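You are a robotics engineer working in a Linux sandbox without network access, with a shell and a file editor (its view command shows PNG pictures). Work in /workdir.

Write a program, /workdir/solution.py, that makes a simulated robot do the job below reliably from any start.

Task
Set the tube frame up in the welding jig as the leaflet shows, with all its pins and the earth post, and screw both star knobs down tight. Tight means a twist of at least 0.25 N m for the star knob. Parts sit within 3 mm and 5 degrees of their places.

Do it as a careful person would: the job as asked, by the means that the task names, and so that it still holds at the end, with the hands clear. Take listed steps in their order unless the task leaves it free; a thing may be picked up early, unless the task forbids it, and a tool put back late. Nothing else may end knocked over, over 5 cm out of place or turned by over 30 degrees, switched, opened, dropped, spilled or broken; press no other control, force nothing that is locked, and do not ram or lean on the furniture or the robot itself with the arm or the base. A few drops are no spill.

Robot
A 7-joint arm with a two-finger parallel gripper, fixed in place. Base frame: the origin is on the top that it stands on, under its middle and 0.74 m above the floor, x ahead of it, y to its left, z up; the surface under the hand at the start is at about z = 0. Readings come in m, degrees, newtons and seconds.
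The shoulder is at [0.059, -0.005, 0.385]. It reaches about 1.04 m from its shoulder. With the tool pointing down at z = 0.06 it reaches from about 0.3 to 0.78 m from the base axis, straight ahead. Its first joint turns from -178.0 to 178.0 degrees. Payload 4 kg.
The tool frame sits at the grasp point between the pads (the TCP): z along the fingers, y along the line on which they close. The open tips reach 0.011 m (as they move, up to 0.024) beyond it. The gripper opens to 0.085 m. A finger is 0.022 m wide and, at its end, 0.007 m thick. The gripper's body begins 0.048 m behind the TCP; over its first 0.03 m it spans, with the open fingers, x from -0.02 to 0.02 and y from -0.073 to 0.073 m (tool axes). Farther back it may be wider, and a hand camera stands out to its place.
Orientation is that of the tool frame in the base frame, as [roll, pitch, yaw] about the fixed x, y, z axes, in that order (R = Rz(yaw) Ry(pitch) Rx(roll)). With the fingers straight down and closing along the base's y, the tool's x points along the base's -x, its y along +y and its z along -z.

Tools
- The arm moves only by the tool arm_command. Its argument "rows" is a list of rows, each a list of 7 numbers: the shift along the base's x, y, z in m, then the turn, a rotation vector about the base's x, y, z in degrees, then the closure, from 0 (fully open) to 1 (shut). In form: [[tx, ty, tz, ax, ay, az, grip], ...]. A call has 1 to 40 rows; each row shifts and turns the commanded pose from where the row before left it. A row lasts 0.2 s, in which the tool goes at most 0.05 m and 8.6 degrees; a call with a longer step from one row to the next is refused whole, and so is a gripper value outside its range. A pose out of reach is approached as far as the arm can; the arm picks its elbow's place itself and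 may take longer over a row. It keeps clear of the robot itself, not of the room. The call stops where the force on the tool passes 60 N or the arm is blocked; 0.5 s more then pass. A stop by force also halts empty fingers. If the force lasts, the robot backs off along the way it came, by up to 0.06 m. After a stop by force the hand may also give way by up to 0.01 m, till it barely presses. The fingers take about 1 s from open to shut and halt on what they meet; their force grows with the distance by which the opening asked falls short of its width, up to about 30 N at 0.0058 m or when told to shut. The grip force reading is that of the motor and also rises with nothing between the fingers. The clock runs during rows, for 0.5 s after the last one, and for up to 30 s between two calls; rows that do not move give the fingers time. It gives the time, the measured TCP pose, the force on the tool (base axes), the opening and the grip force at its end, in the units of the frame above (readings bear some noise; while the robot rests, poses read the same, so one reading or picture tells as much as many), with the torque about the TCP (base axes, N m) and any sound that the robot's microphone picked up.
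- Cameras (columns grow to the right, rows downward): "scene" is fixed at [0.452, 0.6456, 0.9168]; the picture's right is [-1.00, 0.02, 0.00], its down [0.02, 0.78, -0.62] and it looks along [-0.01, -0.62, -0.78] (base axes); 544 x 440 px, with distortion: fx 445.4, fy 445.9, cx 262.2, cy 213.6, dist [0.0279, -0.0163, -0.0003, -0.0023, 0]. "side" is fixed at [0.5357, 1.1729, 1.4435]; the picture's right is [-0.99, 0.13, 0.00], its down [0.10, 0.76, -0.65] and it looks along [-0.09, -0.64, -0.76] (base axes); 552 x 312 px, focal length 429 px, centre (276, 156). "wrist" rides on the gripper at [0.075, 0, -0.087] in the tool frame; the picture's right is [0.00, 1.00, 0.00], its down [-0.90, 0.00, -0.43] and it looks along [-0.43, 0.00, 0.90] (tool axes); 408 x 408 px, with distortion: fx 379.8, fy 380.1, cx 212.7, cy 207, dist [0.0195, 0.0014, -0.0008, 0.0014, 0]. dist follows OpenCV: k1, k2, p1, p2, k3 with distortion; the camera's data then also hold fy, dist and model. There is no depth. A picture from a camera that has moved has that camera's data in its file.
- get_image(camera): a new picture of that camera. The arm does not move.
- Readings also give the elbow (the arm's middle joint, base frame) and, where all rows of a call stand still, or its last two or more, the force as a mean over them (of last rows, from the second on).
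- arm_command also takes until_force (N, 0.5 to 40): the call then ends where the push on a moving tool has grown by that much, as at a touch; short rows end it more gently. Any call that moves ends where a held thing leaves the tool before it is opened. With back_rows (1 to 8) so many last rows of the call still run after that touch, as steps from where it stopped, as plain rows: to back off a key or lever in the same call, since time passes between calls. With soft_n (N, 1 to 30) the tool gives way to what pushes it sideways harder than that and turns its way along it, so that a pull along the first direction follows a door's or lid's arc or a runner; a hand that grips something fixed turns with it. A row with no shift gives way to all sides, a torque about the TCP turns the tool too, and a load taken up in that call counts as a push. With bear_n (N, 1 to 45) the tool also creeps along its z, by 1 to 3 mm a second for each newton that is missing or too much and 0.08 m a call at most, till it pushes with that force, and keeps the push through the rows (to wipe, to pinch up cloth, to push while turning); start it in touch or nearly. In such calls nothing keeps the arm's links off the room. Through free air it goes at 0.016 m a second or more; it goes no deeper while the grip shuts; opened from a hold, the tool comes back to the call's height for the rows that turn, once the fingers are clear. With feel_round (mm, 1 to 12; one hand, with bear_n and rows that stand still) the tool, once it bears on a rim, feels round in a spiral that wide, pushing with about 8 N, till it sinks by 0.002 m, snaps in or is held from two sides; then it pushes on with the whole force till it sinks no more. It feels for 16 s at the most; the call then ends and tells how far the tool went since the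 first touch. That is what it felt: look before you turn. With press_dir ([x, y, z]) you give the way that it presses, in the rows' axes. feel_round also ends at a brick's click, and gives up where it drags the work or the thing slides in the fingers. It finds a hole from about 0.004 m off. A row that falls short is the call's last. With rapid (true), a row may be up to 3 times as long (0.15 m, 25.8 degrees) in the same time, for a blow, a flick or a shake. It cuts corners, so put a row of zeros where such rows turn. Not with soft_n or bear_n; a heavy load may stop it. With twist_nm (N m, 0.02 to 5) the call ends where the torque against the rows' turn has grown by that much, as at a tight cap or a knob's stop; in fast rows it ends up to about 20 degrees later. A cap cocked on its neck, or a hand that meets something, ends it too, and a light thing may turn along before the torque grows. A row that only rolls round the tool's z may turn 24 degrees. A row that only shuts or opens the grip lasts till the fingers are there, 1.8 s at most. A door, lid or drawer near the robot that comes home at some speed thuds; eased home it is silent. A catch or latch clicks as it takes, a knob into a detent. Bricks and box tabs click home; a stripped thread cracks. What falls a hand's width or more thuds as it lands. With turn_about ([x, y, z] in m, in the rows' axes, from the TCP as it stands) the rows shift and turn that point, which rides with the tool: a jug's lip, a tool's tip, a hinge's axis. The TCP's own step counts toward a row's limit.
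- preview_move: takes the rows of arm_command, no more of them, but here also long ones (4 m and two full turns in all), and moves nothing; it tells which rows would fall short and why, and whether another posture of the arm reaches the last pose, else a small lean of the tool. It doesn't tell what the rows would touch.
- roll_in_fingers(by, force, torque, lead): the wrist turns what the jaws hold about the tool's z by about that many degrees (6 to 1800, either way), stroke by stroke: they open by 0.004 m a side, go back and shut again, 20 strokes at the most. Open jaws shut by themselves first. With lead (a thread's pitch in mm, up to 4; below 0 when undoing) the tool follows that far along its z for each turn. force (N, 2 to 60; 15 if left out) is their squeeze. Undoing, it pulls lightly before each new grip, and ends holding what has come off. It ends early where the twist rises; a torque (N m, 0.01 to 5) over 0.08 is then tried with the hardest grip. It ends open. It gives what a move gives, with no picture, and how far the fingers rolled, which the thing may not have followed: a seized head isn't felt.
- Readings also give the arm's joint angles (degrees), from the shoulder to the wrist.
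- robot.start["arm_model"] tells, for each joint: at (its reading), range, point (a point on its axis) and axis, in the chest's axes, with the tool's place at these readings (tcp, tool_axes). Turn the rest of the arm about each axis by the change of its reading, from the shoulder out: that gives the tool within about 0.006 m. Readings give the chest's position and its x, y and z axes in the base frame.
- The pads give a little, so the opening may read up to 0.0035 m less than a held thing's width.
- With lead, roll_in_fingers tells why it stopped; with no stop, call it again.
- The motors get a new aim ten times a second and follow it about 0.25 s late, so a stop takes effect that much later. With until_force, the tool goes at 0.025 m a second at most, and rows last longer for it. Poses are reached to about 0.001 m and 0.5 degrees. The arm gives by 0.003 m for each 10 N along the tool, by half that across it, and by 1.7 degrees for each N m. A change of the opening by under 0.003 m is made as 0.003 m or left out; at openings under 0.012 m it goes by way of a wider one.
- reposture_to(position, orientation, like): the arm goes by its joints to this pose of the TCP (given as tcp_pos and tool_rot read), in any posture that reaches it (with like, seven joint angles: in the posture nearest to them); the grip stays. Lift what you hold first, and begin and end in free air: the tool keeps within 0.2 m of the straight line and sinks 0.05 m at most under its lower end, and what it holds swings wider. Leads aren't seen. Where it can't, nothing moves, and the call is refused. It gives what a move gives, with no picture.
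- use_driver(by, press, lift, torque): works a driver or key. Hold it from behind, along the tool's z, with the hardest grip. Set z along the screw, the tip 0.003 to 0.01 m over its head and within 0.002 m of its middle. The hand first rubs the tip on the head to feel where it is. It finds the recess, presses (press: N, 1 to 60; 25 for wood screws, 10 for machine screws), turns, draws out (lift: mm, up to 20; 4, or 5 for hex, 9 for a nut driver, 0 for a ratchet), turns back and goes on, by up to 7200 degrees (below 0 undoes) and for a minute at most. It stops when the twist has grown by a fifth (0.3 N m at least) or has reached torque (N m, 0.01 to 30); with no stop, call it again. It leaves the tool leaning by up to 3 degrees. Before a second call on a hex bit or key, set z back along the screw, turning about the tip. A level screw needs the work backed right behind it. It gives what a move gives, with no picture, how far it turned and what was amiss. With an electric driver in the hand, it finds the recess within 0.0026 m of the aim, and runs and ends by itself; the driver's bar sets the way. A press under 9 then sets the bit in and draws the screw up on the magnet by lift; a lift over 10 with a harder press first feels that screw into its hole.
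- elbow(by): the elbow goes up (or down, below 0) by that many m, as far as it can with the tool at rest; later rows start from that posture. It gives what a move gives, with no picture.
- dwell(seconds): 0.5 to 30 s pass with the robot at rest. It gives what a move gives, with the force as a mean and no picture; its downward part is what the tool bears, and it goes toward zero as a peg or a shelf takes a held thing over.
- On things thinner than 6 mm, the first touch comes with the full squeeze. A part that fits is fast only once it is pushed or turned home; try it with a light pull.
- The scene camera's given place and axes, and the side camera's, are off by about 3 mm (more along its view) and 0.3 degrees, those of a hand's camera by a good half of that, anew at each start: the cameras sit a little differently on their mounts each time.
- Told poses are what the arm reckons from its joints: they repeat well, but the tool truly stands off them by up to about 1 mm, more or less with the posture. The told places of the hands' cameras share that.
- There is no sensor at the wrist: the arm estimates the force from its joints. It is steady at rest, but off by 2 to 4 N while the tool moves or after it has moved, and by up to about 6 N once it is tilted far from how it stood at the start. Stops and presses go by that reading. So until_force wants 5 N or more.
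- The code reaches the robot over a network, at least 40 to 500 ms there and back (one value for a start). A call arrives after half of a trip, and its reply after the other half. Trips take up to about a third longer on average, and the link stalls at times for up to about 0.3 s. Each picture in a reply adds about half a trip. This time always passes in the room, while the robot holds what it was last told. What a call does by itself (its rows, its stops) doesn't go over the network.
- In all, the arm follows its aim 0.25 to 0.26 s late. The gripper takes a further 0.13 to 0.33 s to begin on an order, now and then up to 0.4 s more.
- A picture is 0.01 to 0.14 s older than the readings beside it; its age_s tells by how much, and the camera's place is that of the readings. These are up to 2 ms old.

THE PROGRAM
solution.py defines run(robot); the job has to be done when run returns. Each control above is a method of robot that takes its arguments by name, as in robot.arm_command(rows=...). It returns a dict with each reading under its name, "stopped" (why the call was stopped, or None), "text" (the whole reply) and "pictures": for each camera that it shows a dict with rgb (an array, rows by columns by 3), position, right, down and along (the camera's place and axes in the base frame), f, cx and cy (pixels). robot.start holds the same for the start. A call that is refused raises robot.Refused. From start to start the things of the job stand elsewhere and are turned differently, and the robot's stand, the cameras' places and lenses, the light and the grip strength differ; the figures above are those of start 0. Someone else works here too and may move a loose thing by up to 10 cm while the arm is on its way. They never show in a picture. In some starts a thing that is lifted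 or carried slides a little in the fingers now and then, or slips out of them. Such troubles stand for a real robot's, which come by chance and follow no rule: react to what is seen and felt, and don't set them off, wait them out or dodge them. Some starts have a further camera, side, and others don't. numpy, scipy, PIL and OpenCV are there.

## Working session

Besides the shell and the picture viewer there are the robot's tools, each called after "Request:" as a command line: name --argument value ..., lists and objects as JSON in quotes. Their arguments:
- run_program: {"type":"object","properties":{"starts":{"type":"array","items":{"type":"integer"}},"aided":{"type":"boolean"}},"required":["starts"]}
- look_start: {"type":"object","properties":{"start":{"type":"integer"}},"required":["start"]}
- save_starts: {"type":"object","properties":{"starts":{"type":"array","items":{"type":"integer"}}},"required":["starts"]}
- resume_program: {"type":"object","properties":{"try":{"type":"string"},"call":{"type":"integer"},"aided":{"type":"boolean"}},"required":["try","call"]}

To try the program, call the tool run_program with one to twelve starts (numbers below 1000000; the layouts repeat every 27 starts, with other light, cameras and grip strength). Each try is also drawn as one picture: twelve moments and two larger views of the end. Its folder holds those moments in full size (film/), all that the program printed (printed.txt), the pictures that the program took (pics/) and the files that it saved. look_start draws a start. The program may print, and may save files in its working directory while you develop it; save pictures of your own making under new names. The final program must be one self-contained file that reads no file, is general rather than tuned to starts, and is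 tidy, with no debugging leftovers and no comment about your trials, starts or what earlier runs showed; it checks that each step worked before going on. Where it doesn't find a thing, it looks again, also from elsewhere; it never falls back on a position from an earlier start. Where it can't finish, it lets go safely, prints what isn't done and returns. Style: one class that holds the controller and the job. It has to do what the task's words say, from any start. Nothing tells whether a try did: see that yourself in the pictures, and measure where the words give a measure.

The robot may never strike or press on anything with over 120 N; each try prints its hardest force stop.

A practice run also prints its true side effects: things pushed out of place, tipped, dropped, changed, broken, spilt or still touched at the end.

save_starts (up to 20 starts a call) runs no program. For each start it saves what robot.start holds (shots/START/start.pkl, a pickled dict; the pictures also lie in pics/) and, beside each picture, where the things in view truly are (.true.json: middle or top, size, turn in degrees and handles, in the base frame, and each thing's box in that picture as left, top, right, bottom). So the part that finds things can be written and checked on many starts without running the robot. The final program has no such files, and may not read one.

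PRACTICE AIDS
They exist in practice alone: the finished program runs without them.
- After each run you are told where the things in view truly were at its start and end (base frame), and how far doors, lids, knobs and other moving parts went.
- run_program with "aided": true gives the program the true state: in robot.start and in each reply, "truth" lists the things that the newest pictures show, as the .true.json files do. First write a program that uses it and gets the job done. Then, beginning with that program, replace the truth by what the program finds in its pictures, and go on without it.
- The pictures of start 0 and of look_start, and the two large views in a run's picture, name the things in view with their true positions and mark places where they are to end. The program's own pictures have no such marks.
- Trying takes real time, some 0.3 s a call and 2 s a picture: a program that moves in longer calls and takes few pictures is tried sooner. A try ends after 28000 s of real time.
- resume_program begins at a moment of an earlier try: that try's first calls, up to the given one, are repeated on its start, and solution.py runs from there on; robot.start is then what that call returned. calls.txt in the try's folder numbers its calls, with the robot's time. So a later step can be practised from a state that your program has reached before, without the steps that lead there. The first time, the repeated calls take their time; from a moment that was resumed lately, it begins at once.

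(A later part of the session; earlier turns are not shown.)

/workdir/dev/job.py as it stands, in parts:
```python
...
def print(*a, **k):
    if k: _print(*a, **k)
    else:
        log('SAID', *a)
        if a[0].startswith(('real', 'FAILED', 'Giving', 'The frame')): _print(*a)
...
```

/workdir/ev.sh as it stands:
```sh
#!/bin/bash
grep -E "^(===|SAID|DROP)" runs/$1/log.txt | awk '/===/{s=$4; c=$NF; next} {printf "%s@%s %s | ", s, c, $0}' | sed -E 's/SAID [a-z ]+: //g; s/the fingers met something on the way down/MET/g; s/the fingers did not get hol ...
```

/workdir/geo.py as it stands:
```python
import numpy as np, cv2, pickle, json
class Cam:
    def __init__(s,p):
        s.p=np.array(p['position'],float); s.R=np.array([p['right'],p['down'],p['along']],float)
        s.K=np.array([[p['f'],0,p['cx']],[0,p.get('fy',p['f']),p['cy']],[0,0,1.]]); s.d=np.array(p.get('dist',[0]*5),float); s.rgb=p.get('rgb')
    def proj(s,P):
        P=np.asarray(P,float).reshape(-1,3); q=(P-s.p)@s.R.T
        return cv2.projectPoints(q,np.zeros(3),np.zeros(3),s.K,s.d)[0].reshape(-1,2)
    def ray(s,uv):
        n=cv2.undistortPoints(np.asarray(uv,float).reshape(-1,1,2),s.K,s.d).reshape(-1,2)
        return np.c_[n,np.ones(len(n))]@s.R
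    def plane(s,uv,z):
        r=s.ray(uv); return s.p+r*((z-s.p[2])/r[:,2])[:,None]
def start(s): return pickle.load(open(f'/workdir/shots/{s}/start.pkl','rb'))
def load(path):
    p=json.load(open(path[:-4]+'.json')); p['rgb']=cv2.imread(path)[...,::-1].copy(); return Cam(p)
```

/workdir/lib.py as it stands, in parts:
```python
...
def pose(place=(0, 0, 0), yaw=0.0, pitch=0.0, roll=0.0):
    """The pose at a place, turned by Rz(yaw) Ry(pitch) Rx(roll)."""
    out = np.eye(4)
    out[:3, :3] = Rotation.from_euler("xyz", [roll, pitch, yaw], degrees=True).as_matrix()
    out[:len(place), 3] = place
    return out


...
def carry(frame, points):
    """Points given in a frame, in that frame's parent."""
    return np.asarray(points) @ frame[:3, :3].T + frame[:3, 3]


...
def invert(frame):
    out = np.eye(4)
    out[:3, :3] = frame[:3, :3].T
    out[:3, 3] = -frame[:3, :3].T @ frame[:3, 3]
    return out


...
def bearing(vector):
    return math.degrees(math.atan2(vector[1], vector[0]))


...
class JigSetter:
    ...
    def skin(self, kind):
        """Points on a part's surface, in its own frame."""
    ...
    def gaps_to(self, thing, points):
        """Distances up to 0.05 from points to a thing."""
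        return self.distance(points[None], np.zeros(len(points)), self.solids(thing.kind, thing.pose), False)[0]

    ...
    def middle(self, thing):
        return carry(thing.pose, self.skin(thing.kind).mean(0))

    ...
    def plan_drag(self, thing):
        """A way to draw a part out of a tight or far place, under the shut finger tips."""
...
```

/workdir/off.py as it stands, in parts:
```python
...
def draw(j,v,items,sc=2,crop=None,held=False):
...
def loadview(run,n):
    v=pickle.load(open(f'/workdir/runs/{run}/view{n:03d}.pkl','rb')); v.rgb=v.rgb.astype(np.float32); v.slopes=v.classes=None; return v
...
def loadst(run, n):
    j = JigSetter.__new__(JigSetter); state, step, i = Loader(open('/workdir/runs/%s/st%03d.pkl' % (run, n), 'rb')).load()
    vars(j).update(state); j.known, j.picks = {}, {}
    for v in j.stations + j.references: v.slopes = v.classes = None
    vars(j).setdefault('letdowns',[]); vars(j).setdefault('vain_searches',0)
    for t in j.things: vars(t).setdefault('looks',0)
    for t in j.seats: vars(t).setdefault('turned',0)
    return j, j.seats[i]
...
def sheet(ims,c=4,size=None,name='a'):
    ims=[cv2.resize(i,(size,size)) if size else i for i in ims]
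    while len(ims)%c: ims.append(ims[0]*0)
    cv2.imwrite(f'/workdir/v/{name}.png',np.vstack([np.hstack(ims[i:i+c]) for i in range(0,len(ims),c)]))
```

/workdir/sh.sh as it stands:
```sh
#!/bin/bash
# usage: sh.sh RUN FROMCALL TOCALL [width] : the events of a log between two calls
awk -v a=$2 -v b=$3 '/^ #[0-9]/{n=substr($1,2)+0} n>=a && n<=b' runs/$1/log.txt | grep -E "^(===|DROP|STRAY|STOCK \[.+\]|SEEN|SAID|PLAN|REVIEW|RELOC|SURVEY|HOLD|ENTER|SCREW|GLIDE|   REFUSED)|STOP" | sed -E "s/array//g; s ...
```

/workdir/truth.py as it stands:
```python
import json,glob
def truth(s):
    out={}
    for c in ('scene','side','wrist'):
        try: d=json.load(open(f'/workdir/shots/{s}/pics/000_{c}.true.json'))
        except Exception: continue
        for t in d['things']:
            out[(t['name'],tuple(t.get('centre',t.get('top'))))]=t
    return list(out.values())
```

Request:
run_program --starts '[69,70,71,72,73,74,75,76]' --aided true

```text
start 69: the program ran to its end; ended at 3140 s after 1117 calls; force stops 0; side effects: none; picture: runs/038_start69/film.png
truly, at the start (base frame, m): short mitred tube middle [0.221, -0.261, 0.013], turned 0.0 degrees; long mitred tube middle [0.336, -0.026, 0.013], turned 6.0 degrees; cross tube middle [0.409, -0.197, 0.013], turned -60.0 degrees; clamp bar middle [0.381, 0.416, 0.006], turned -2.0 degrees; short mitred tube middle [0.523, -0.23, 0.013], turned -77.0 degrees; long mitred tube middle [0.412, -0.107, 0.013], turned 1.0 degrees; cross tube middle [0.639, -0.265, 0.013], turned -50.0 degrees; clamp bar middle [0.587, 0.457, 0.006], turned -172.0 degrees; stop pin middle [0.382, 0.694, 0.02], turned 166.0 degrees; stop pin middle [0.095, 0.473, 0.02], turned -157.0 degrees; stop pin middle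 [0.048, 0.508, 0.02], turned -115.0 degrees; stop pin middle [0.503, 0.566, 0.02], turned 130.0 degrees; stop pin middle [0.081, 0.304, 0.02], turned 109.0 degrees; stop pin middle [0.306, 0.69, 0.02], turned -131.0 degrees; stop pin middle [0.442, 0.71, 0.02], turned -65.0 degrees; stop pin middle [0.606, 0.548, 0.02], turned 162.0 degrees
truly, at the end (base frame, m): short mitred tube middle [0.32, 0.075, 0.053], turned 0.0 degrees; long mitred tube middle [0.396, 0.198, 0.053], turned 90.0 degrees; cross tube middle [0.32, 0.125, 0.053], turned 0.0 degrees; clamp bar middle [0.319, 0.25, 0.071], turned 0.0 degrees; short mitred tube middle [0.32, 0.326, 0.053], turned 180.0 degrees; long mitred tube middle [0.244, 0.2, 0.053], turned -90.0 degrees; cross tube middle [0.32, 0.275, 0.053], turned 0.0 degrees; clamp bar middle [0.319, 0.15, 0.071], turned -180.0 degrees; stop pin middle [0.42, 0.3, 0.042], turned 147.0 degrees; stop pin middle [0.219, 0.3, 0.042], turned -169.0 degrees; stop pin middle [0.32, 0.3, 0.042], turned -79.0 degrees; stop pin middle [0.32, 0.35, 0.042], turned 90.0 degrees; stop pin middle [0.22, 0.1, 0.042], turned 101.0 degrees; stop pin middle [0.32, 0.05, 0.042], turned 101.0 degrees; stop pin middle [0.32, 0.1, 0.042], turned -34.0 degrees; stop pin middle [0.42, 0.1, 0.042], turned 146.0 degrees
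CUT at seat 16
real 4207 calls 1117

start 70: the program ran to its end; ended at 3241 s after 1184 calls; force stops 0; side effects: none; picture: runs/038_start70/film.png
truly, at the start (base frame, m): short mitred tube middle [0.097, -0.584, 0.013], turned -102.0 degrees; long mitred tube middle [0.203, -0.224, 0.013], turned -53.0 degrees; cross tube middle [0.323, -0.481, 0.013], turned -112.0 degrees; clamp bar middle [0.592, 0.023, 0.006], turned -42.0 degrees; short mitred tube middle [0.199, -0.334, 0.013], turned -53.0 degrees; long mitred tube middle [0.128, -0.37, 0.013], turned 141.0 degrees; cross tube middle [-0.032, -0.404, 0.013], turned 139.0 degrees; clamp bar middle [0.628, 0.062, 0.006], turned -45.0 degrees; stop pin middle [0.282, 0.159, 0.02], turned 54.0 degrees; stop pin middle [0.757, 0.256, 0.02], turned -150.0 degrees; stop pin middle [0.814, 0.093, 0.02], turned 20.0 degrees; stop pin middle [0.79, -0.002, 0.02], turned -163.0 degrees; stop pin middle [0.744, -0.112, 0.02], turned -18.0 degrees; stop pin middle [0.485, 0.225, 0.02], turned 17.0 degrees; stop pin middle [0.393, 0.155, 0.02], turned -141.0 degrees; stop pin middle [0.742, 0.015, 0.012], turned -136.0 degrees
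truly, at the end (base frame, m): short mitred tube middle [0.279, -0.174, 0.053], turned -45.0 degrees; long mitred tube middle [0.421, -0.139, 0.053], turned 45.0 degrees; cross tube middle [0.314, -0.138, 0.053], turned -47.0 degrees; clamp bar middle [0.403, -0.05, 0.071], turned -45.0 degrees; short mitred tube middle [0.456, 0.004, 0.053], turned -45.0 degrees; long mitred tube middle [0.314, -0.031, 0.053], turned -135.0 degrees; cross tube middle [0.421, -0.032, 0.053], turned 136.0 degrees; clamp bar middle [0.332, -0.12, 0.071], turned -45.0 degrees; stop pin middle [0.226, -0.085, 0.042], turned -11.0 degrees; stop pin middle [0.509, -0.085, 0.042], turned 178.0 degrees; stop pin middle [0.297, -0.156, 0.042], turned -124.0 degrees; stop pin middle [0.439, -0.014, 0.042], turned -168.0 degrees; stop pin middle [0.262, -0.191, 0.042], turned -146.0 degrees; stop pin middle [0.368, 0.057, 0.042], turned 3.0 degrees; stop pin middle [0.368, -0.226, 0.042], turned 79.0 degrees; stop pin middle [0.474, 0.021, 0.042], turned -44.0 degrees
The frame is set up and clamped.
real 4215 calls 1181

start 71: the program ran to its end; ended at 2780 s after 1062 calls; force stops 0; side effects: none; picture: runs/038_start71/film.png
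truly, at the start (base frame, m): short mitred tube middle [0.269, -0.249, 0.013], turned -146.0 degrees; long mitred tube middle [0.408, 0.056, 0.013], turned -1.0 degrees; cross tube middle [0.425, -0.123, 0.013], turned -105.0 degrees; clamp bar middle [0.398, 0.539, 0.006], turned -1.0 degrees; short mitred tube middle [0.284, -0.134, 0.013], turned 168.0 degrees; long mitred tube middle [0.291, -0.017, 0.013], turned -5.0 degrees; cross tube middle [0.627, 0.005, 0.013], turned 1.0 degrees; clamp bar middle [0.126, 0.732, 0.006], turned 159.0 degrees; stop pin middle [0.36, 0.488, 0.02], turned 73.0 degrees; stop pin middle [0.568, 0.75, 0.02], turned 155.0 degrees; stop pin middle [0.601, 0.608, 0.02], turned -101.0 degrees; stop pin middle [0.415, 0.777, 0.02], turned -8.0 degrees; stop pin middle [0.466, 0.599, 0.02], turned -153.0 degrees; stop pin middle [0.243, 0.577, 0.02], turned 128.0 degrees; stop pin middle [0.163, 0.46, 0.02], turned 56.0 degrees; stop pin middle [0.31, 0.488, 0.02], turned -122.0 degrees
truly, at the end (base frame, m): short mitred tube middle [0.32, 0.424, 0.053], turned -180.0 degrees; long mitred tube middle [0.396, 0.3, 0.053], turned -90.0 degrees; cross tube middle [0.32, 0.376, 0.053], turned -180.0 degrees; clamp bar middle [0.319, 0.25, 0.071], turned 0.0 degrees; short mitred tube middle [0.319, 0.174, 0.053], turned 0.0 degrees; long mitred tube middle [0.244, 0.299, 0.053], turned -90.0 degrees; cross tube middle [0.32, 0.226, 0.053], turned 2.0 degrees; clamp bar middle [0.319, 0.35, 0.071], turned -180.0 degrees; stop pin middle [0.42, 0.4, 0.042], turned 33.0 degrees; stop pin middle [0.32, 0.4, 0.042], turned -124.0 degrees; stop pin middle [0.32, 0.15, 0.042], turned 102.0 degrees; stop pin middle [0.32, 0.2, 0.042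], turned 33.0 degrees; stop pin middle [0.32, 0.45, 0.042], turned -124.0 degrees; stop pin middle [0.22, 0.4, 0.042], turned 79.0 degrees; stop pin middle [0.22, 0.2, 0.042], turned -57.0 degrees; stop pin middle [0.42, 0.2, 0.042], turned 169.0 degrees
The frame is set up and clamped.
real 3706 calls 1058

start 72: the program ran to its end; ended at 2682 s after 788 calls; force stops 0; side effects: none; picture: runs/038_start72/film.png
truly, at the start (base frame, m): short mitred tube middle [0.135, -0.473, 0.013], turned -40.0 degrees; long mitred tube middle [0.167, -0.284, 0.013], turned -51.0 degrees; cross tube middle [0.45, -0.271, 0.013], turned -119.0 degrees; clamp bar middle [0.83, 0.06, 0.006], turned -58.0 degrees; short mitred tube middle [0.042, -0.517, 0.013], turned -48.0 degrees; long mitred tube middle [0.143, -0.355, 0.013], turned -40.0 degrees; cross tube middle [0.334, -0.573, 0.013], turned -3.0 degrees; clamp bar middle [0.596, 0.048, 0.006], turned -44.0 degrees; stop pin middle [0.454, 0.245, 0.02], turned 110.0 degrees; stop pin middle [0.515, 0.378, 0.02], turned 20.0 degrees; stop pin middle [0.644, 0.307, 0.02], turned -74.0 degrees; stop pin middle [0.265, 0.017, 0.02], turned -178.0 degrees; stop pin middle [0.724, -0.135, 0.02], turned 1.0 degrees; stop pin middle [0.457, 0.107, 0.02], turned -19.0 degrees; stop pin middle [0.436, 0.3, 0.02], turned -130.0 degrees; stop pin middle [0.627, -0.116, 0.02], turned -29.0 degrees
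truly, at the end (base frame, m): short mitred tube middle [0.246, -0.209, 0.053], turned -47.0 degrees; long mitred tube middle [0.386, -0.174, 0.053], turned 45.0 degrees; cross tube middle [0.279, -0.174, 0.053], turned -45.0 degrees; clamp bar middle [0.297, -0.155, 0.071], turned 135.0 degrees; short mitred tube middle [0.423, -0.035, 0.053], turned 138.0 degrees; long mitred tube middle [0.279, -0.066, 0.053], turned -135.0 degrees; cross tube middle [0.385, -0.068, 0.053], turned 135.0 degrees; clamp bar middle [0.367, -0.085, 0.071], turned -45.0 degrees; stop pin middle [0.332, 0.021, 0.042], turned 79.0 degrees; stop pin middle [0.226, -0.226, 0.042], turned -78.0 degrees; stop pin middle [0.262, -0.191, 0.042], turned -80.0 degrees; stop pin middle [0.403, -0.05, 0.042], turned -148.0 degrees; stop pin middle [0.332, -0.262, 0.042], turned -147.0 degrees; stop pin middle [0.191, -0.12, 0.042], turned -79.0 degrees; stop pin middle [0.474, -0.121, 0.042], turned 169.0 degrees; stop pin middle [0.438, -0.014, 0.042], turned -147.0 degrees
CUT at seat 16
real 4329 calls 788

start 73: the program ran to its end; ended at 3007 s after 1148 calls; force stops 0; side effects: none; picture: runs/038_start73/film.png
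truly, at the start (base frame, m): short mitred tube middle [0.241, -0.215, 0.013], turned 5.0 degrees; long mitred tube middle [0.284, -0.081, 0.013], turned 2.0 degrees; cross tube middle [0.429, -0.298, 0.013], turned 167.0 degrees; clamp bar middle [0.028, 0.442, 0.006], turned -95.0 degrees; short mitred tube middle [0.172, -0.342, 0.013], turned 145.0 degrees; long mitred tube middle [0.44, -0.141, 0.013], turned -2.0 degrees; cross tube middle [0.491, -0.237, 0.013], turned -2.0 degrees; clamp bar middle [0.427, 0.458, 0.006], turned 0.0 degrees; stop pin middle [0.063, 0.266, 0.02], turned 169.0 degrees; stop pin middle [0.145, 0.37, 0.02], turned -154.0 degrees; stop pin middle [0.346, 0.664, 0.02], turned 32.0 degrees; stop pin middle [0.421, 0.295, 0.02], turned -144.0 degrees; stop pin middle [0.257, 0.688, 0.02], turned 31.0 degrees; stop pin middle [0.529, 0.514, 0.02], turned -1.0 degrees; stop pin middle [0.089, 0.523, 0.02], turned -130.0 degrees; stop pin middle [0.581, 0.549, 0.02], turned -89.0 degrees
truly, at the end (base frame, m): short mitred tube middle [0.271, 0.276, 0.053], turned -180.0 degrees; long mitred tube middle [0.195, 0.15, 0.053], turned -90.0 degrees; cross tube middle [0.27, 0.225, 0.053], turned 180.0 degrees; clamp bar middle [0.27, 0.1, 0.071], turned 180.0 degrees; short mitred tube middle [0.27, 0.025, 0.053], turned 180.0 degrees; long mitred tube middle [0.346, 0.149, 0.053], turned 90.0 degrees; cross tube middle [0.27, 0.075, 0.053], turned 0.0 degrees; clamp bar middle [0.27, 0.2, 0.071], turned 0.0 degrees; stop pin middle [0.17, 0.05, 0.042], turned 146.0 degrees; stop pin middle [0.37, 0.05, 0.042], turned 124.0 degrees; stop pin middle [0.27, 0.0, 0.042], turned 56.0 degrees; stop pin middle [0.17, 0.25, 0.042],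 turned -78.0 degrees; stop pin middle [0.27, 0.25, 0.042], turned 11.0 degrees; stop pin middle [0.27, 0.05, 0.042], turned -62.0 degrees; stop pin middle [0.37, 0.25, 0.042], turned 169.0 degrees; stop pin middle [0.27, 0.3, 0.042], turned -79.0 degrees
The frame is set up and clamped.
real 3825 calls 1148

start 74: the program ran to its end; ended at 2453 s after 993 calls; force stops 0; side effects: none; picture: runs/038_start74/film.png
truly, at the start (base frame, m): short mitred tube middle [0.365, -0.187, 0.013], turned 2.0 degrees; long mitred tube middle [0.376, -0.032, 0.013], turned 8.0 degrees; cross tube middle [0.578, -0.16, 0.013], turned -134.0 degrees; clamp bar middle [0.368, 0.44, 0.006], turned 7.0 degrees; short mitred tube middle [0.213, -0.317, 0.013], turned -59.0 degrees; long mitred tube middle [0.36, -0.118, 0.013], turned 1.0 degrees; cross tube middle [0.523, -0.291, 0.013], turned 109.0 degrees; clamp bar middle [0.443, 0.727, 0.006], turned 178.0 degrees; stop pin middle [0.137, 0.692, 0.02], turned 62.0 degrees; stop pin middle [0.553, 0.517, 0.02], turned -175.0 degrees; stop pin middle [0.111, 0.632, 0.02], turned 124.0 degrees; stop pin middle [0.504, 0.496, 0.02], turned 65.0 degrees; stop pin middle [0.566, 0.599, 0.02], turned 100.0 degrees; stop pin middle [0.21, 0.734, 0.02], turned 103.0 degrees; stop pin middle [0.542, 0.45, 0.02], turned -178.0 degrees; stop pin middle [0.071, 0.421, 0.02], turned -44.0 degrees
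truly, at the end (base frame, m): short mitred tube middle [0.371, -0.1, 0.013], turned 162.0 degrees; long mitred tube middle [0.411, -0.16, 0.013], turned -3.0 degrees; cross tube middle [0.643, -0.186, 0.013], turned 160.0 degrees; clamp bar middle [0.13, 0.559, 0.006], turned 83.0 degrees; short mitred tube middle [0.131, -0.31, 0.013], turned -77.0 degrees; long mitred tube middle [0.396, 0.199, 0.053], turned 90.0 degrees; cross tube middle [0.37, -0.34, 0.013], turned 132.0 degrees; clamp bar middle [0.443, 0.727, 0.006], turned 178.0 degrees; stop pin middle [0.32, 0.1, 0.042], turned 2.0 degrees; stop pin middle [0.32, 0.351, 0.042], turned 102.0 degrees; stop pin middle [0.42, 0.3, 0.042], turned 79.0 degrees; stop pin middle [0.42, 0.1, 0.042], turned 34.0 degrees; stop pin middle [0.32, 0.3, 0.042], turned 147.0 degrees; stop pin middle [0.32, 0.05, 0.042], turned 104.0 degrees; stop pin middle [0.22, 0.3, 0.042], turned -118.0 degrees; stop pin middle [0.22, 0.1, 0.042], turned -29.0 degrees
Giving up: the long mitred tube did not get to its place.
real 2932 calls 993

start 75: the program ran to its end; ended at 2665 s after 884 calls; force stops 0; side effects: none; picture: runs/038_start75/film.png
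truly, at the start (base frame, m): short mitred tube middle [0.121, -0.377, 0.013], turned -44.0 degrees; long mitred tube middle [0.187, -0.232, 0.013], turned -47.0 degrees; cross tube middle [0.266, -0.597, 0.013], turned -12.0 degrees; clamp bar middle [0.574, 0.041, 0.006], turned -42.0 degrees; short mitred tube middle [0.025, -0.413, 0.013], turned -66.0 degrees; long mitred tube middle [0.097, -0.248, 0.013], turned -49.0 degrees; cross tube middle [0.141, -0.567, 0.013], turned 37.0 degrees; clamp bar middle [0.632, 0.058, 0.006], turned -46.0 degrees; stop pin middle [0.4, 0.19, 0.02], turned 39.0 degrees; stop pin middle [0.535, 0.153, 0.02], turned -58.0 degrees; stop pin middle [0.762, 0.226, 0.02], turned -47.0 degrees; stop pin middle [0.776, -0.043, 0.02], turned 126.0 degrees; stop pin middle [0.586, 0.376, 0.02], turned -174.0 degrees; stop pin middle [0.639, 0.359, 0.02], turned 34.0 degrees; stop pin middle [0.82, 0.232, 0.02], turned 10.0 degrees; stop pin middle [0.346, 0.101, 0.02], turned -32.0 degrees
truly, at the end (base frame, m): short mitred tube middle [0.274, -0.169, 0.053], turned -50.0 degrees; long mitred tube middle [0.253, 0.239, 0.013], turned 51.0 degrees; cross tube middle [0.266, -0.597, 0.013], turned -12.0 degrees; clamp bar middle [0.574, 0.041, 0.006], turned -42.0 degrees; short mitred tube middle [0.545, 0.37, 0.013], turned -143.0 degrees; long mitred tube middle [0.421, -0.14, 0.053], turned 45.0 degrees; cross tube middle [0.141, -0.567, 0.013], turned 37.0 degrees; clamp bar middle [0.632, 0.058, 0.006], turned -46.0 degrees; stop pin middle [0.367, 0.057, 0.042], turned 34.0 degrees; stop pin middle [0.368, -0.227, 0.042], turned -101.0 degrees; stop pin middle [0.297, -0.155, 0.042], turned -80.0 degrees; stop pin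 middle [0.509, -0.085, 0.042], turned 102.0 degrees; stop pin middle [0.261, -0.191, 0.042], turned 124.0 degrees; stop pin middle [0.438, -0.014, 0.042], turned 12.0 degrees; stop pin middle [0.474, 0.021, 0.042], turned -20.0 degrees; stop pin middle [0.226, -0.085, 0.042], turned -11.0 degrees
Giving up: the long mitred tube did not get to its place.
real 3954 calls 883

start 76: the program ran to its end; ended at 731 s after 279 calls; force stops 0; side effects: none; picture: runs/038_start76/film.png
truly, at the start (base frame, m): short mitred tube middle [0.364, -0.369, 0.013], turned -165.0 degrees; long mitred tube middle [0.275, -0.084, 0.013], turned -6.0 degrees; cross tube middle [0.471, -0.218, 0.013], turned -110.0 degrees; clamp bar middle [0.376, 0.375, 0.006], turned -7.0 degrees; short mitred tube middle [0.172, -0.276, 0.013], turned 12.0 degrees; long mitred tube middle [0.242, -0.172, 0.013], turned -8.0 degrees; cross tube middle [0.541, -0.229, 0.013], turned -84.0 degrees; clamp bar middle [0.395, 0.436, 0.006], turned -178.0 degrees; stop pin middle [0.109, 0.57, 0.02], turned -138.0 degrees; stop pin middle [0.286, 0.653, 0.02], turned -148.0 degrees; stop pin middle [0.54, 0.589, 0.02], turned -138.0 degrees; stop pin middle [0.206, 0.392, 0.02], turned 93.0 degrees; stop pin middle [0.029, 0.471, 0.02], turned 159.0 degrees; stop pin middle [0.119, 0.255, 0.02], turned -139.0 degrees; stop pin middle [0.176, 0.588, 0.02], turned 113.0 degrees; stop pin middle [0.076, 0.353, 0.02], turned 106.0 degrees
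truly, at the end (base frame, m): short mitred tube middle [0.364, -0.369, 0.013], turned -165.0 degrees; long mitred tube middle [0.275, -0.084, 0.013], turned -6.0 degrees; cross tube middle [0.471, -0.218, 0.013], turned -110.0 degrees; clamp bar middle [0.376, 0.375, 0.006], turned -7.0 degrees; short mitred tube middle [0.172, -0.276, 0.013], turned 12.0 degrees; long mitred tube middle [0.242, -0.172, 0.013], turned -8.0 degrees; cross tube middle [0.541, -0.229, 0.013], turned -84.0 degrees; clamp bar middle [0.395, 0.436, 0.006], turned -178.0 degrees; stop pin middle [0.37, 0.05, 0.042], turned 148.0 degrees; stop pin middle [0.37, 0.25, 0.042], turned -177.0 degrees; stop pin middle [0.27, 0.0, 0.042], turned -48.0 degrees; stop pin middle [0.116, 0.191, 0.012], turned 164.0 degrees; stop pin middle [0.27, 0.05, 0.042], turned -174.0 degrees; stop pin middle [0.27, 0.25, 0.042], turned -109.0 degrees; stop pin middle [0.17, 0.25, 0.042], turned 78.0 degrees; stop pin middle [0.17, 0.05, 0.042], turned 62.0 degrees
Giving up: the stop pin did not get to its place.
real 896 calls 279
```

```bash
cd /workdir; for s in 74 75 76; do echo "-- $s"; bash ev.sh 038_start$s 1300; done; grep -h "SAID star knob: stops" runs/038*/log.txt | head -8; grep -h SAID runs/038*/log.txt | sed -E 's/SAID [a-z ]+: //' | grep -v "^stops\|real" | sort | uniq -c | sort -rn | cut -c1-150
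```

```text
-- 74
3@105 D-lift[-317,233,89,] ~ | 6@200 D-hover[-96,-0,100,] ~ | 8@279 D-lift[233,55,77,] ~ | 9@323 MISS ~ | 9@413 D-mid[252,114,123,] ~ | 9@531 GONE | 9@742 GONE ~ ~ | 9@975 SAID Giving up: the long mitred tube did not get to its place,| 9@975 SAID Not done: long mitred tube at [ 0,-75,] mm not set; short mitred tube at [125,0,] mm not set; short mitred tube at [-125,0,] mm not set; cross tube at [75,0,] mm not set; cross tube at [-75,0,] mm not set; clamp bar at [50,0,] mm not set; clamp bar at [-50,0,] mm not set; star knob at [50,0,] mm not set; star knob at [-50,0,] mm not set; earth post at [150,100,] mm not set | 9@975 SAID real 2932 calls 993 | 

-- 75
2@71 D-mid[-39,76,147,] ~ | 4@157 D-peek[101,-2,69,] ~ | 6@206 D-lift[-506,-122,89,] ~ | 8@271 D-lift[240,5,76,] ~ | 9@333 D-hover[ 0,-75,101,] ~ | 10@402 D-peek[125,42,73,] ~ | 11@426 D-mid[-68,21,112,] ~ | 11@455 MISS | 11@478 MISS | 11@501 it sits askew between the fingers | 8@563 MISS | 8@607 MISS | 9@705 NOGO | 9@743 NOGO | 9@780 NOGO | 9@817 NOGO | 9@856 NOGO | 9@856 SAID Giving up: the long mitred tube did not get to its place,| 9@856 SAID Not done: long mitred tube at [ 0,-75,] mm not set; short mitred tube at [125,0,] mm not set; short mitred tube at [-125,0,] mm not set; cross tube at [75,0,] mm not set; cross tube at [-75,0,] mm not set; clamp bar at [50,0,] mm not set; clamp bar at [-50,0,] mm not set; star knob at [50,0,] mm not set; star knob at [-50,0,] mm not set; earth post at [150,100,] mm not set | 9@856 SAID real 3954 calls 883 | 

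-- 76
0@33 D-hover[ 97,-94,103,] ~ | 0@56 MISS | 1@95 D-hover[-100,-100,81,] ~ | 7@229 found no way to grip it | 7@241 found no way to grip it | 7@253 found no way to grip it | 7@265 found no way to grip it | 7@277 found no way to grip it | 7@277 SAID Giving up: the stop pin did not get to its place,| 7@277 SAID Not done: stop pin at [-150,0,] mm not set; long mitred tube at [ 0,75,] mm not set; long mitred tube at [ 0,-75,] mm not set; short mitred tube at [125,0,] mm not set; short mitred tube at [-125,0,] mm not set; cross tube at [75,0,] mm not set; cross tube at [-75,0,] mm not set; clamp bar at [50,0,] mm not set; clamp bar at [-50,0,] mm not set; star knob at [50,0,] mm not set; star knob at [-50,0,] mm not set; earth post at [150,100,] mm not set | 7@277 SAID real 896 calls 279 | 

SAID star knob: stops after 5.8 turns and withstands 0.94 N m by the wrist's give, 0.40 N m by the torque reading
SAID star knob: stops after 5.8 turns and withstands 0.88 N m by the wrist's give, 0.42 N m by the torque reading
SAID star knob: stops after 5.7 turns and withstands 0.77 N m by the wrist's give, 0.49 N m by the torque reading
SAID star knob: stops after 5.8 turns and withstands 1.24 N m by the wrist's give, 0.90 N m by the torque reading
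SAID star knob: stops after 5.7 turns and withstands 0.75 N m by the wrist's give, 0.45 N m by the torque reading
SAID star knob: stops after 5.8 turns and withstands 0.88 N m by the wrist's give, 0.17 N m by the torque reading
     90 it has slipped
     10 the fingers did not get hold of it
      5 it sits askew between the fingers
      5 it is no longer where it was
      5 it does not go into its place
      5 found no way to grip it
      3 SAID The frame is set up and clamped.
      2 SAID Not done: long mitred tube at [  0. -75.] mm not set; short mitred tube at [125.   0.] mm not set; short mitred tube at [-125.    0.] mm 
      2 SAID Giving up: the long mitred tube did not get to its place.
      2 SAID CUT
      1 SAID Not done: stop pin at [-150.    0.] mm not set; long mitred tube at [ 0. 75.] mm not set; long mitred tube at [  0. -75.] mm not set; sho
      1 SAID Giving up: the stop pin did not get to its place.
```

```bash
cd /workdir && bash sh.sh 038_start74 413 640 175 | grep -v "^HOLD\|^REVIEW" | head -48
```

```text
STOCK [long upright jig[248. 114. -28.] roll -0 pitch 0 s1.62 | true off [ 1. -1. -0.] tilt 180, short upright jig[388. 44. -28.] roll -0 pitch -0 s1.61 | true off [ 0. -1. -0
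=== ADVANCE seat 9 long [ 0. -75.] call 413
PLAN 0.1s (long, upright, ([434.76, -48.06, 0.02]), seat, cost 0.0, tilt, 0, 0, open 43, hand, ([ 0. , -0. , 31.34]), 1)
RELOC 0.1s True long upright [433.76 -47.06 0.02] yaw -9.4 like 0.62
DROP mid long [252. 114. 123.]
SAID long mitred tube: it has slipped
=== RECOVER seat 9 long [ 0. -75.] call 423
STOCK [cross upright jig[361. 260. -28.] roll 0 pitch 0 s1.40 | true off [ 1. 0. -0.] tilt 0]
SEEN False unfelt long [ 0. -75.] [5.77 5.91 0.34] 0.14 
STRAY 14.1s [432, 435] long lying jig[ 4. 237. 11.] roll -1 pitch 2 s0.62 | true off [161. -2. -2.] tilt 0
STRAY 26.8s [432, 435] [437, 439] long upright jig[ 72. 231. -5.] roll 34 pitch 4 s0.33 | true off [155. -70. -17.] tilt 0
STRAY 13.9s [441] long upright jig[386. 101. -5.] roll 16 pitch 4 s0.61 | true off [ 8. -2. 10.] tilt 8
STRAY 32.7s [441] [443, 445] long upright jig[405. 86. -12.] roll 38 pitch 5 s0.62 | true off [ -6. -21. 3.] tilt 8
STRAY 11.1s [447] long upright jig[101. 417. -30.] roll 35 pitch 0 s0.73 | true off [342. -99. -43.] tilt 0
STRAY 10.3s [447] [] long upright jig[102. 417. -29.] roll 33 pitch 0 s0.73 | true off [ 341. -100. -42.] tilt 0
=== ADVANCE seat 9 long [ 0. -75.] call 447
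PLAN 2.2s (short, upright, ([ 212.53, -318.31, 0.02]), spot, cost 0.3, tilt, 0, 0, open 43, hand, ([-28. , 0. , 31.34]), 1)
RELOC 0.1s True short upright [ 212.67 -317.59 0.02] yaw 120.6 like 0.73
=== ADVANCE seat 9 long [ 0. -75.] call 462
PLAN 4.3s (cross, upright, ([ 522.78, -291.49, 0.02]), spot, cost 0.3, tilt, 0, 0, open 43, hand, ([-28. , 0. , 31.34]), 1)
RELOC 0.0s True cross upright [ 523.44 -291.3 0.02] yaw -70.9 like 0.69
=== ADVANCE seat 9 long [ 0. -75.] call 476
PLAN 4.5s (bar, upright, ([369.24, 439.79, 0.02]), spot, cost 0.0, tilt, 0, 0, open 46, hand, ([ 0. , -0. , 26.62]), 1)
RELOC 0.0s True bar upright [369.18 440. 0.02] yaw 7.3 like 0.75
=== ADVANCE seat 9 long [ 0. -75.] call 490
PLAN 4.0s (knob, upright, ([228.87, 476.96, 0.02]), spot, cost 0.4, tilt, 0, 0, open 55, hand, ([ 0. , -0. , 34.21]), 1)
RELOC 4.0s True knob upright [228.28 477.1 0.02] yaw -54.6 like 0.63
=== ADVANCE seat 9 long [ 0. -75.] call 503
PLAN 5.1s (knob, upright, ([132.87, 289.47, 0.02]), spot, cost 1.3, tilt, 5, 5, open 55, hand, ([-2.03, -0. , 35.03]), 1)
RELOC 4.9s True knob upright [131.88 289.46 0.02] yaw -102.9 like 0.62
 #516 t1345 arm_com {until_force: 8, d: [0.2, 0.0, -44.3, -0.1, 0.2, 0.0, 1.0]}  F [ 1.5 -0.2 1.8] gap 37.4 Tz -0.14 STOP stopped in row 10: the force on the tool changed by a
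=== ADVANCE seat 9 long [ 0. -75.] call 518
PLAN 5.3s (post, upright, ([ 70.14, 409.93, 0.02]), spot, cost 0.8, tilt, 0, 0, open 42, hand, ([ 0. , -0. , 44.41]), 1)
RELOC 1.0s True post upright [ 70.18 409.67 0.02] yaw 118.6 like 0.54
=== ADVANCE seat 9 long [ 0. -75.] call 531
PLAN 4.5s (short, upright, ([ 365.05, -187.51, 0.02]), spot, cost 0.3, tilt, 0, 0, open 43, hand, ([-28. , 0. , 31.34]), 1)
SAID long mitred tube: it is no longer where it was
=== RECOVER seat 9 long [ 0. -75.] call 536
STOCK [cross upright jig[510. 171. -27.] roll 0 pitch -0 s1.61 | true off [ 0. 0. -0.] tilt 0, short upright jig[424. 38. -28.] roll 0 pitch 0 s1.59 | true off [-0. 0. -0.] ti
=== ADVANCE seat 9 long [ 0. -75.] call 551
PLAN 3.9s (short, upright, ([ 160.65, -310.01, 0.02]), spot, cost 0.3, tilt, 0, 0, open 43, hand, ([-28. , 0. , 31.34]), 1)
RELOC 0.1s True short upright [ 160.08 -310.13 0.02] yaw 108.2 like 0.71
=== ADVANCE seat 9 long [ 0. -75.] call 565
PLAN 3.4s (bar, upright, ([130.04, 559.97, 0.02]), spot, cost 0.0, tilt, 0, 0, open 46, hand, ([ 0. , -0. , 26.62]), 1)
RELOC 0.0s True bar upright [130.16 558.55 0.02] yaw -97.4 like 0.77
=== ADVANCE seat 9 long [ 0. -75.] call 580
PLAN 3.9s (knob, upright, ([ 10.06, 529.89, 0.02]), spot, cost 0.7, tilt, -5, -5, open 55, hand, ([ 2.03, -0. , 35.03]), 1)
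RELOC 4.3s True knob upright [ 9.47 529.93 0.02] yaw -82.5 like 0.65
```

```bash
cd /workdir && bash sh.sh 038_start75 501 760 165 | grep -v "^HOLD\|^REVIEW\|^RELOC\|^STOCK" | head -56
```

```text
STRAY 51.8s [495, 497] [499, 501] short upright jig[-103. 23. 15.] roll -11 pitch -5 s0.70 | true off [ -2. 7. -11.] tilt 127
=== ADVANCE seat 11 short [-125. 0.] call 501
PLAN 2.2s (short, upright, ([455.99, -25.68, 42.98]), spot, cost 2.7, tilt, -5, 0, open 43, hand, ([ 0. , -0. , 31.34]), 1)
SAID short mitred tube: it sits askew between the fingers
=== RECOVER seat 11 short [-125. 0.] call 508
SEEN False unfelt long [ 0. 75.] [ 4.74 -1.42 -0.83] 0.51 
SEEN False unfelt long [ 0. -75.] [ 6.74 -2.66 -1.12] 0.45 
SEEN False unfelt short [125. 0.] [ 6.18 4.49 -0.81] 0.40 
STRAY 37.4s [522, 524] long inverted jig[-12. -71. 17.] roll -3 pitch 1 s0.80 | true off [ 1. -0. 4.] tilt 0
STRAY 58.0s [522, 524] [526, 528] long upright jig[10. 77. 13.] roll 17 pitch 1 s0.82 | true off [ 2. -2. -0.] tilt 0
STRAY 36.0s [522, 524] long inverted jig[ -6. -71. 16.] roll 2 pitch 2 s0.85 | true off [-4. -4. 3.] tilt 0
STRAY 60.2s [522, 524] [530, 532] long upright jig[-13. -76. 14.] roll 25 pitch 1 s0.81 | true off [-3. 4. 1.] tilt 0
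STRAY 34.9s [522, 524] short inverted jig[56. 73. 15.] roll 5 pitch 2 s0.67 | true off [106. -7. 2.] tilt 0
STRAY 55.5s [522, 524] [534, 536] short inverted jig[57. 74. 12.] roll 6 pitch 1 s0.67 | true off [106. -8. -1.] tilt 0
=== ADVANCE seat 8 long [ 0. 75.] call 536
PLAN 0.5s (short, inverted, ([ 388.35, -186.04, 53.55]), spot, cost 0.8, tilt, 1, 0, open 43, hand, ([-20. , 12.5 , 29.84]), 1)
=== ADVANCE seat 8 long [ 0. 75.] call 563
PLAN 1.6s (long, upright, ([ 417.49, -148.85, 40.55]), spot, cost 1.2, tilt, 1, 0, open 43, hand, ([ 0. , -0. , 37.34]), 1)
SAID long mitred tube: the fingers did not get hold of it
=== RECOVER seat 8 long [ 0. 75.] call 570
SEEN False unfelt long [ 0. 75.] [ 8.79 -5.87 0.28] 0.25 ASTRAY
SEEN False unfelt long [ 0. -75.] [ 6.87 -2.58 -1.13] 0.43 ASTRAY
=== ADVANCE seat 8 long [ 0. 75.] call 583
PLAN 1.3s (long, upright, ([322.78, -21.98, 41.52]), spot, cost 1.5, tilt, 1, 0, open 43, hand, ([-20. , 0. , 31.34]), 1)
=== ADVANCE seat 8 long [ 0. 75.] call 586
PLAN 0.6s (long, upright, ([325.85, -25.35, 41.52]), spot, cost 0.6, tilt, 1, 0, open 43, hand, ([ 0. , -0. , 31.34]), 1)
=== ADVANCE seat 8 long [ 0. 75.] call 604
PLAN 0.4s (long, upright, ([325.98, -24.4 , 39.86]), spot, cost 0.4, tilt, 0, 0, open 43, hand, ([ 0. , -0. , 31.34]), 1)
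=== ADVANCE seat 8 long [ 0. 75.] call 607
PLAN 0.5s (long, inverted, ([313.67, -19.17, 52.36]), spot, cost 0.5, tilt, 0, 0, open 43, hand, ([ 0. , -12.5 , 29.84]), 1)
SAID long mitred tube: the fingers did not get hold of it
=== RECOVER seat 8 long [ 0. 75.] call 613
SEEN False unfelt long [ 0. 75.] [ 8.93 -5.66 0.28] 0.25 
SEEN False unfelt long [ 0. -75.] [6.29 7.14 0.79] 0.28 
STRAY 36.2s [624, 626] long inverted jig[ -3. -38. 17.] roll -1 pitch -3 s0.50 | true off [ 89. -297. 44.] tilt 0
STRAY 54.5s [624, 626] [628, 630] long inverted jig[ -3. -37. 18.] roll -2 pitch -3 s0.46 | true off [ 90. -298. 45.] tilt 0
STRAY 0.8s [632] None
STRAY 0.5s [634] None
STRAY 0.4s [636] None
STRAY 0.5s [638] None
STRAY 14.5s [640] long upright jig[305. 128. -3.] roll -6 pitch 6 s0.78 | true off [11. 5. 24.] tilt 0
STRAY 31.7s [640] [642, 644] long upright jig[308. 127. -5.] roll 26 pitch 11 s0.50 | true off [ 8. 3. 22.] tilt 0
STRAY 11.9s [647] long upright jig[-383. -302. 53.] roll -0 pitch -0 s0.31 | true off [171. 159. 80.] tilt 0
STRAY 0.4s [649] None
STRAY 0.4s [651] None
STRAY 0.3s [653] None
STRAY 0.5s [656] None
STRAY 0.5s [658] None
STRAY 13.5s [661] long upright jig[319. 125. -19.] roll -3 pitch -1 s0.84 | true off [-1. -3. 8.] tilt 0
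STRAY 31.4s [661] [663, 665] long upright jig[318. 124. -26.] roll 4 pitch 0 s0.82 | true off [-1. -1. 1.] tilt 0
=== ADVANCE seat 8 long [ 0. 75.] call 665
PLAN 0.3s (long, upright, ([ 229.71, -397.77, 1.69]), spot, cost 0.0, tilt, 0, 0, open 43, hand, ([ 0. , -0. , 31.34]), 1)
=== ADVANCE seat 8 long [ 0. 75.] call 684
PLAN 0.0s (long, upright, ([254.39, 240.34, 0. ]), seat, cost 0.2, tilt, 0, 0, open 43, hand, ([ 0. , -0. , 31.34]), 1)
ENTER True
SEEN True felt long [ 0. 75.] [ 1.04 0.6 -0.1 ] 0.71 
```

```bash
cd /workdir && cat > t60.py <<'E'
from off import *
run='038_start74'
j,seat=loadst(run,447)
ph=[t for t in j.things if t.astray][0]
ims=[]
for n in (441,443,445,447):
    v=loadview(run,n); ims.append(draw(j,v,[(ph.kind,ph.pose)],1))
sheet(ims,4)
print((invert(j.jig.pose)@j.table.T.T[2:6].T if 0 else j.table[2:6]@j.jig.pose).round(3))
print([(t.kind,(carry(invert(j.jig.pose),t.pose[:3,3])*1000).round()) for t in j.things if t.kind in('leaflet','long')])
E
OMP_NUM_THREADS=1 python3 t60.py
```

```text
[[-0.001 -1.     0.    -0.414]
 [ 1.    -0.001 -0.    -0.648]
 [ 0.001  1.    -0.    -0.457]
 [-1.     0.001  0.    -0.652]]
[('leaflet', array([  4., 229., -40.])), ('long', array([ 0., 75.,  0.])), ('long', array([102., 417., -41.]))]
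```

View /workdir/v/a.png

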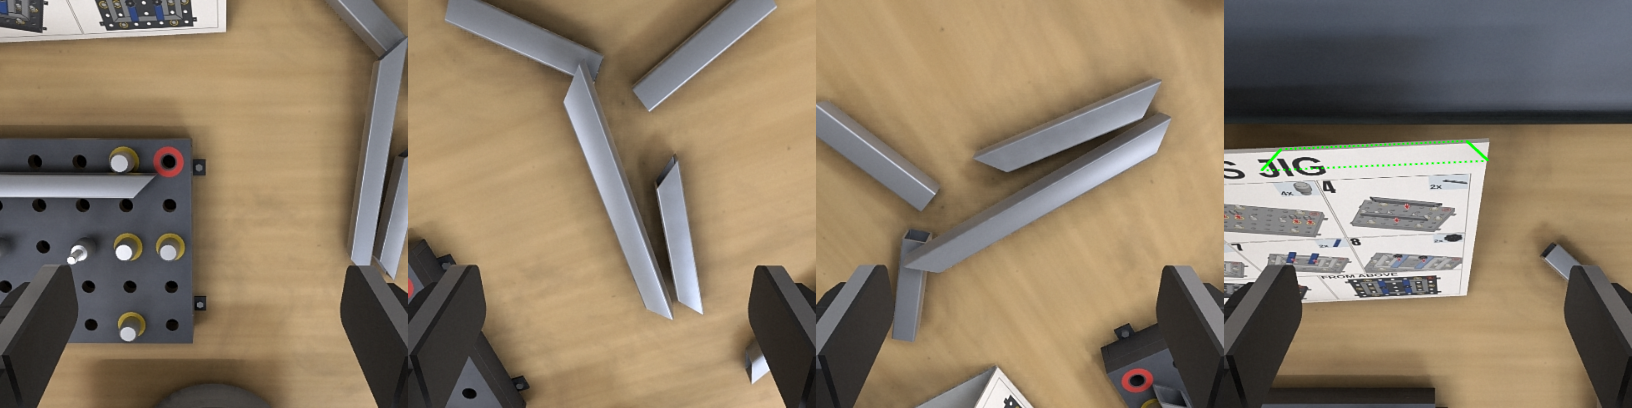

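```bash
cd /workdir && cat > t61.py <<'E'
from off import *
run='038_start75'
for n in (563,743):
    j,seat=loadst(run,n)
    print(n,[(t.kind,t.attitude[0],(j.middle(t)*1000).round().tolist(),bool(t.seat),t.astray) for t in j.things if t.kind in('long','short')])
E
OMP_NUM_THREADS=1 python3 t61.py; bash sh.sh 038_start75 536 563 165 | head; bash sh.sh 038_start75 705 790 190 | grep -v "^HOLD\|^REVIEW\|^RELOC" | head -16
cat > t62.py <<'E'
from off import *
run='038_start76'
j,seat=loadst(run,229)
t=[t for t in j.things if t.kind=='pin' and not t.seat][0]
print(t.attitude,t.astray,j.middle(t),bearing(t.pose[:,2]),t.doubt, j.plan_drag(t))
print([(o.kind,round(float(j.gaps_to(o,carry(t.pose,j.skin('pin'))).min()),3)) for o in j.things if o is not t and j.gaps_to(o,carry(t.pose,j.skin('pin'))).min()<0.05])
E
OMP_NUM_THREADS=1 python3 t62.py
```

```text
563 [('short', 'u', [552.0, 367.0, 13.0], False, False), ('long', 'u', [416.0, -147.0, 53.0], False, True), ('long', 'u', [322.0, -21.0, 54.0], False, True), ('short', 'u', [249.0, -442.0, 13.0], False, False)]
743 [('short', 'u', [552.0, 367.0, 13.0], False, False), ('short', 'u', [249.0, -442.0, 13.0], False, False), ('long', 'u', [255.0, 240.0, 13.0], False, False), ('long', 'u', [421.0, -139.0, 53.0], True, False)]
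STRAY 55.5s [522, 524] [534, 536] short inverted jig[57. 74. 12.] roll 6 pitch 1 s0.67 | true off [106. -8. -1.] tilt 0
=== ADVANCE seat 8 long [ 0. 75.] call 536
PLAN 0.5s (short, inverted, ([ 388.35, -186.04, 53.55]), spot, cost 0.8, tilt, 1, 0, open 43, hand, ([-20. , 12.5 , 29.84]), 1)
RELOC 0.2s True short inverted [ 388.34 -186.47 53.58] yaw -136.0 like 0.57
HOLD [ 0.17 0.2 -0.13 0. -0.15 -0.01] like 0.45
STOCK [cross upright jig[434. 289. -28.] roll 0 pitch 0 s1.50 | true off [-0. 1. -0.] tilt 0, short upright jig[335. 169. -28.] roll 0 pitch -0 s1.23 | true off [ -2
REVIEW 7.3s missing {}
=== ADVANCE seat 8 long [ 0. 75.] call 563
PLAN 1.6s (long, upright, ([ 417.49, -148.85, 40.55]), spot, cost 1.2, tilt, 1, 0, open 43, hand, ([ 0. , -0. , 37.34]), 1)
SEEN True felt long [ 0. 75.] [ 1.04 0.6 -0.1 ] 0.71 
=== ADVANCE seat 9 long [ 0. -75.] call 705
PLAN 0.1s (long, upright, ([ 84.91, -353.69, 0. ]), seat, cost 0.3, tilt, 0, 0, open 43, hand, ([ 0. , -0. , 31.34]), 1)
 #719 t2301 arm_com {until_force: 20, d: [-2.1, 2.1, -27.0, 0.0, 0.0, 0.0, 1.0]}  F [ 2.4 0.8 -1. ] gap 24.8 Tz 0.04 STOP stopped in row 7: the force on the tool changed by as much as was as
ENTER False
 #725 t2309 arm_com {until_force: 20, d: [-2.0, 2.0, -27.0, 0.0, 0.0, 0.0, 1.0]}  F [ 1.8 3.2 -2.6] gap 24.8 Tz -0.10 STOP stopped in row 7: the force on the tool changed by as much as was a
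ENTER False
SAID long mitred tube: it does not go into its place
=== RECOVER seat 9 long [ 0. -75.] call 726
 #730 t2322 arm_com {until_force: 8, d: [0.9, 0.9, -45.4, -3.5, 2.9, 0.0, 1.0]}  F [ 0.7 1.1 -1. ] gap 24.8 Tz 0.01 STOP stopped in row 11: the force on the tool changed by as much as was as
=== ADVANCE seat 9 long [ 0. -75.] call 743
PLAN 0.3s (long, upright, ([254.39, 240.34, 0. ]), seat, cost 0.5, tilt, 0, 0, open 43, hand, ([ 0. , -0. , 31.34]), 1)
 #756 t2384 arm_com {until_force: 20, d: [-1.9, 2.0, -27.0, 0.0, 0.0, 0.0, 1.0]}  F [-0.4 1.4 -5. ] gap 24.8 Tz -0.10 STOP stopped in row 8: the force on the tool changed by as much as was a
ENTER False
 #762 t2393 arm_com {until_force: 20, d: [-1.8, 2.1, -27.0, 0.0, 0.0, 0.0, 1.0]}  F [ 0.4 -0.8 -2.2] gap 24.8 Tz -0.20 STOP stopped in row 7: the force on the tool changed by as much as was 
ENTER False
lying False [0.1164 0.1921 0.0121] -104.50314558269346 0.0015 None
[('jig', 0.017), ('pin', 0.049)]
```

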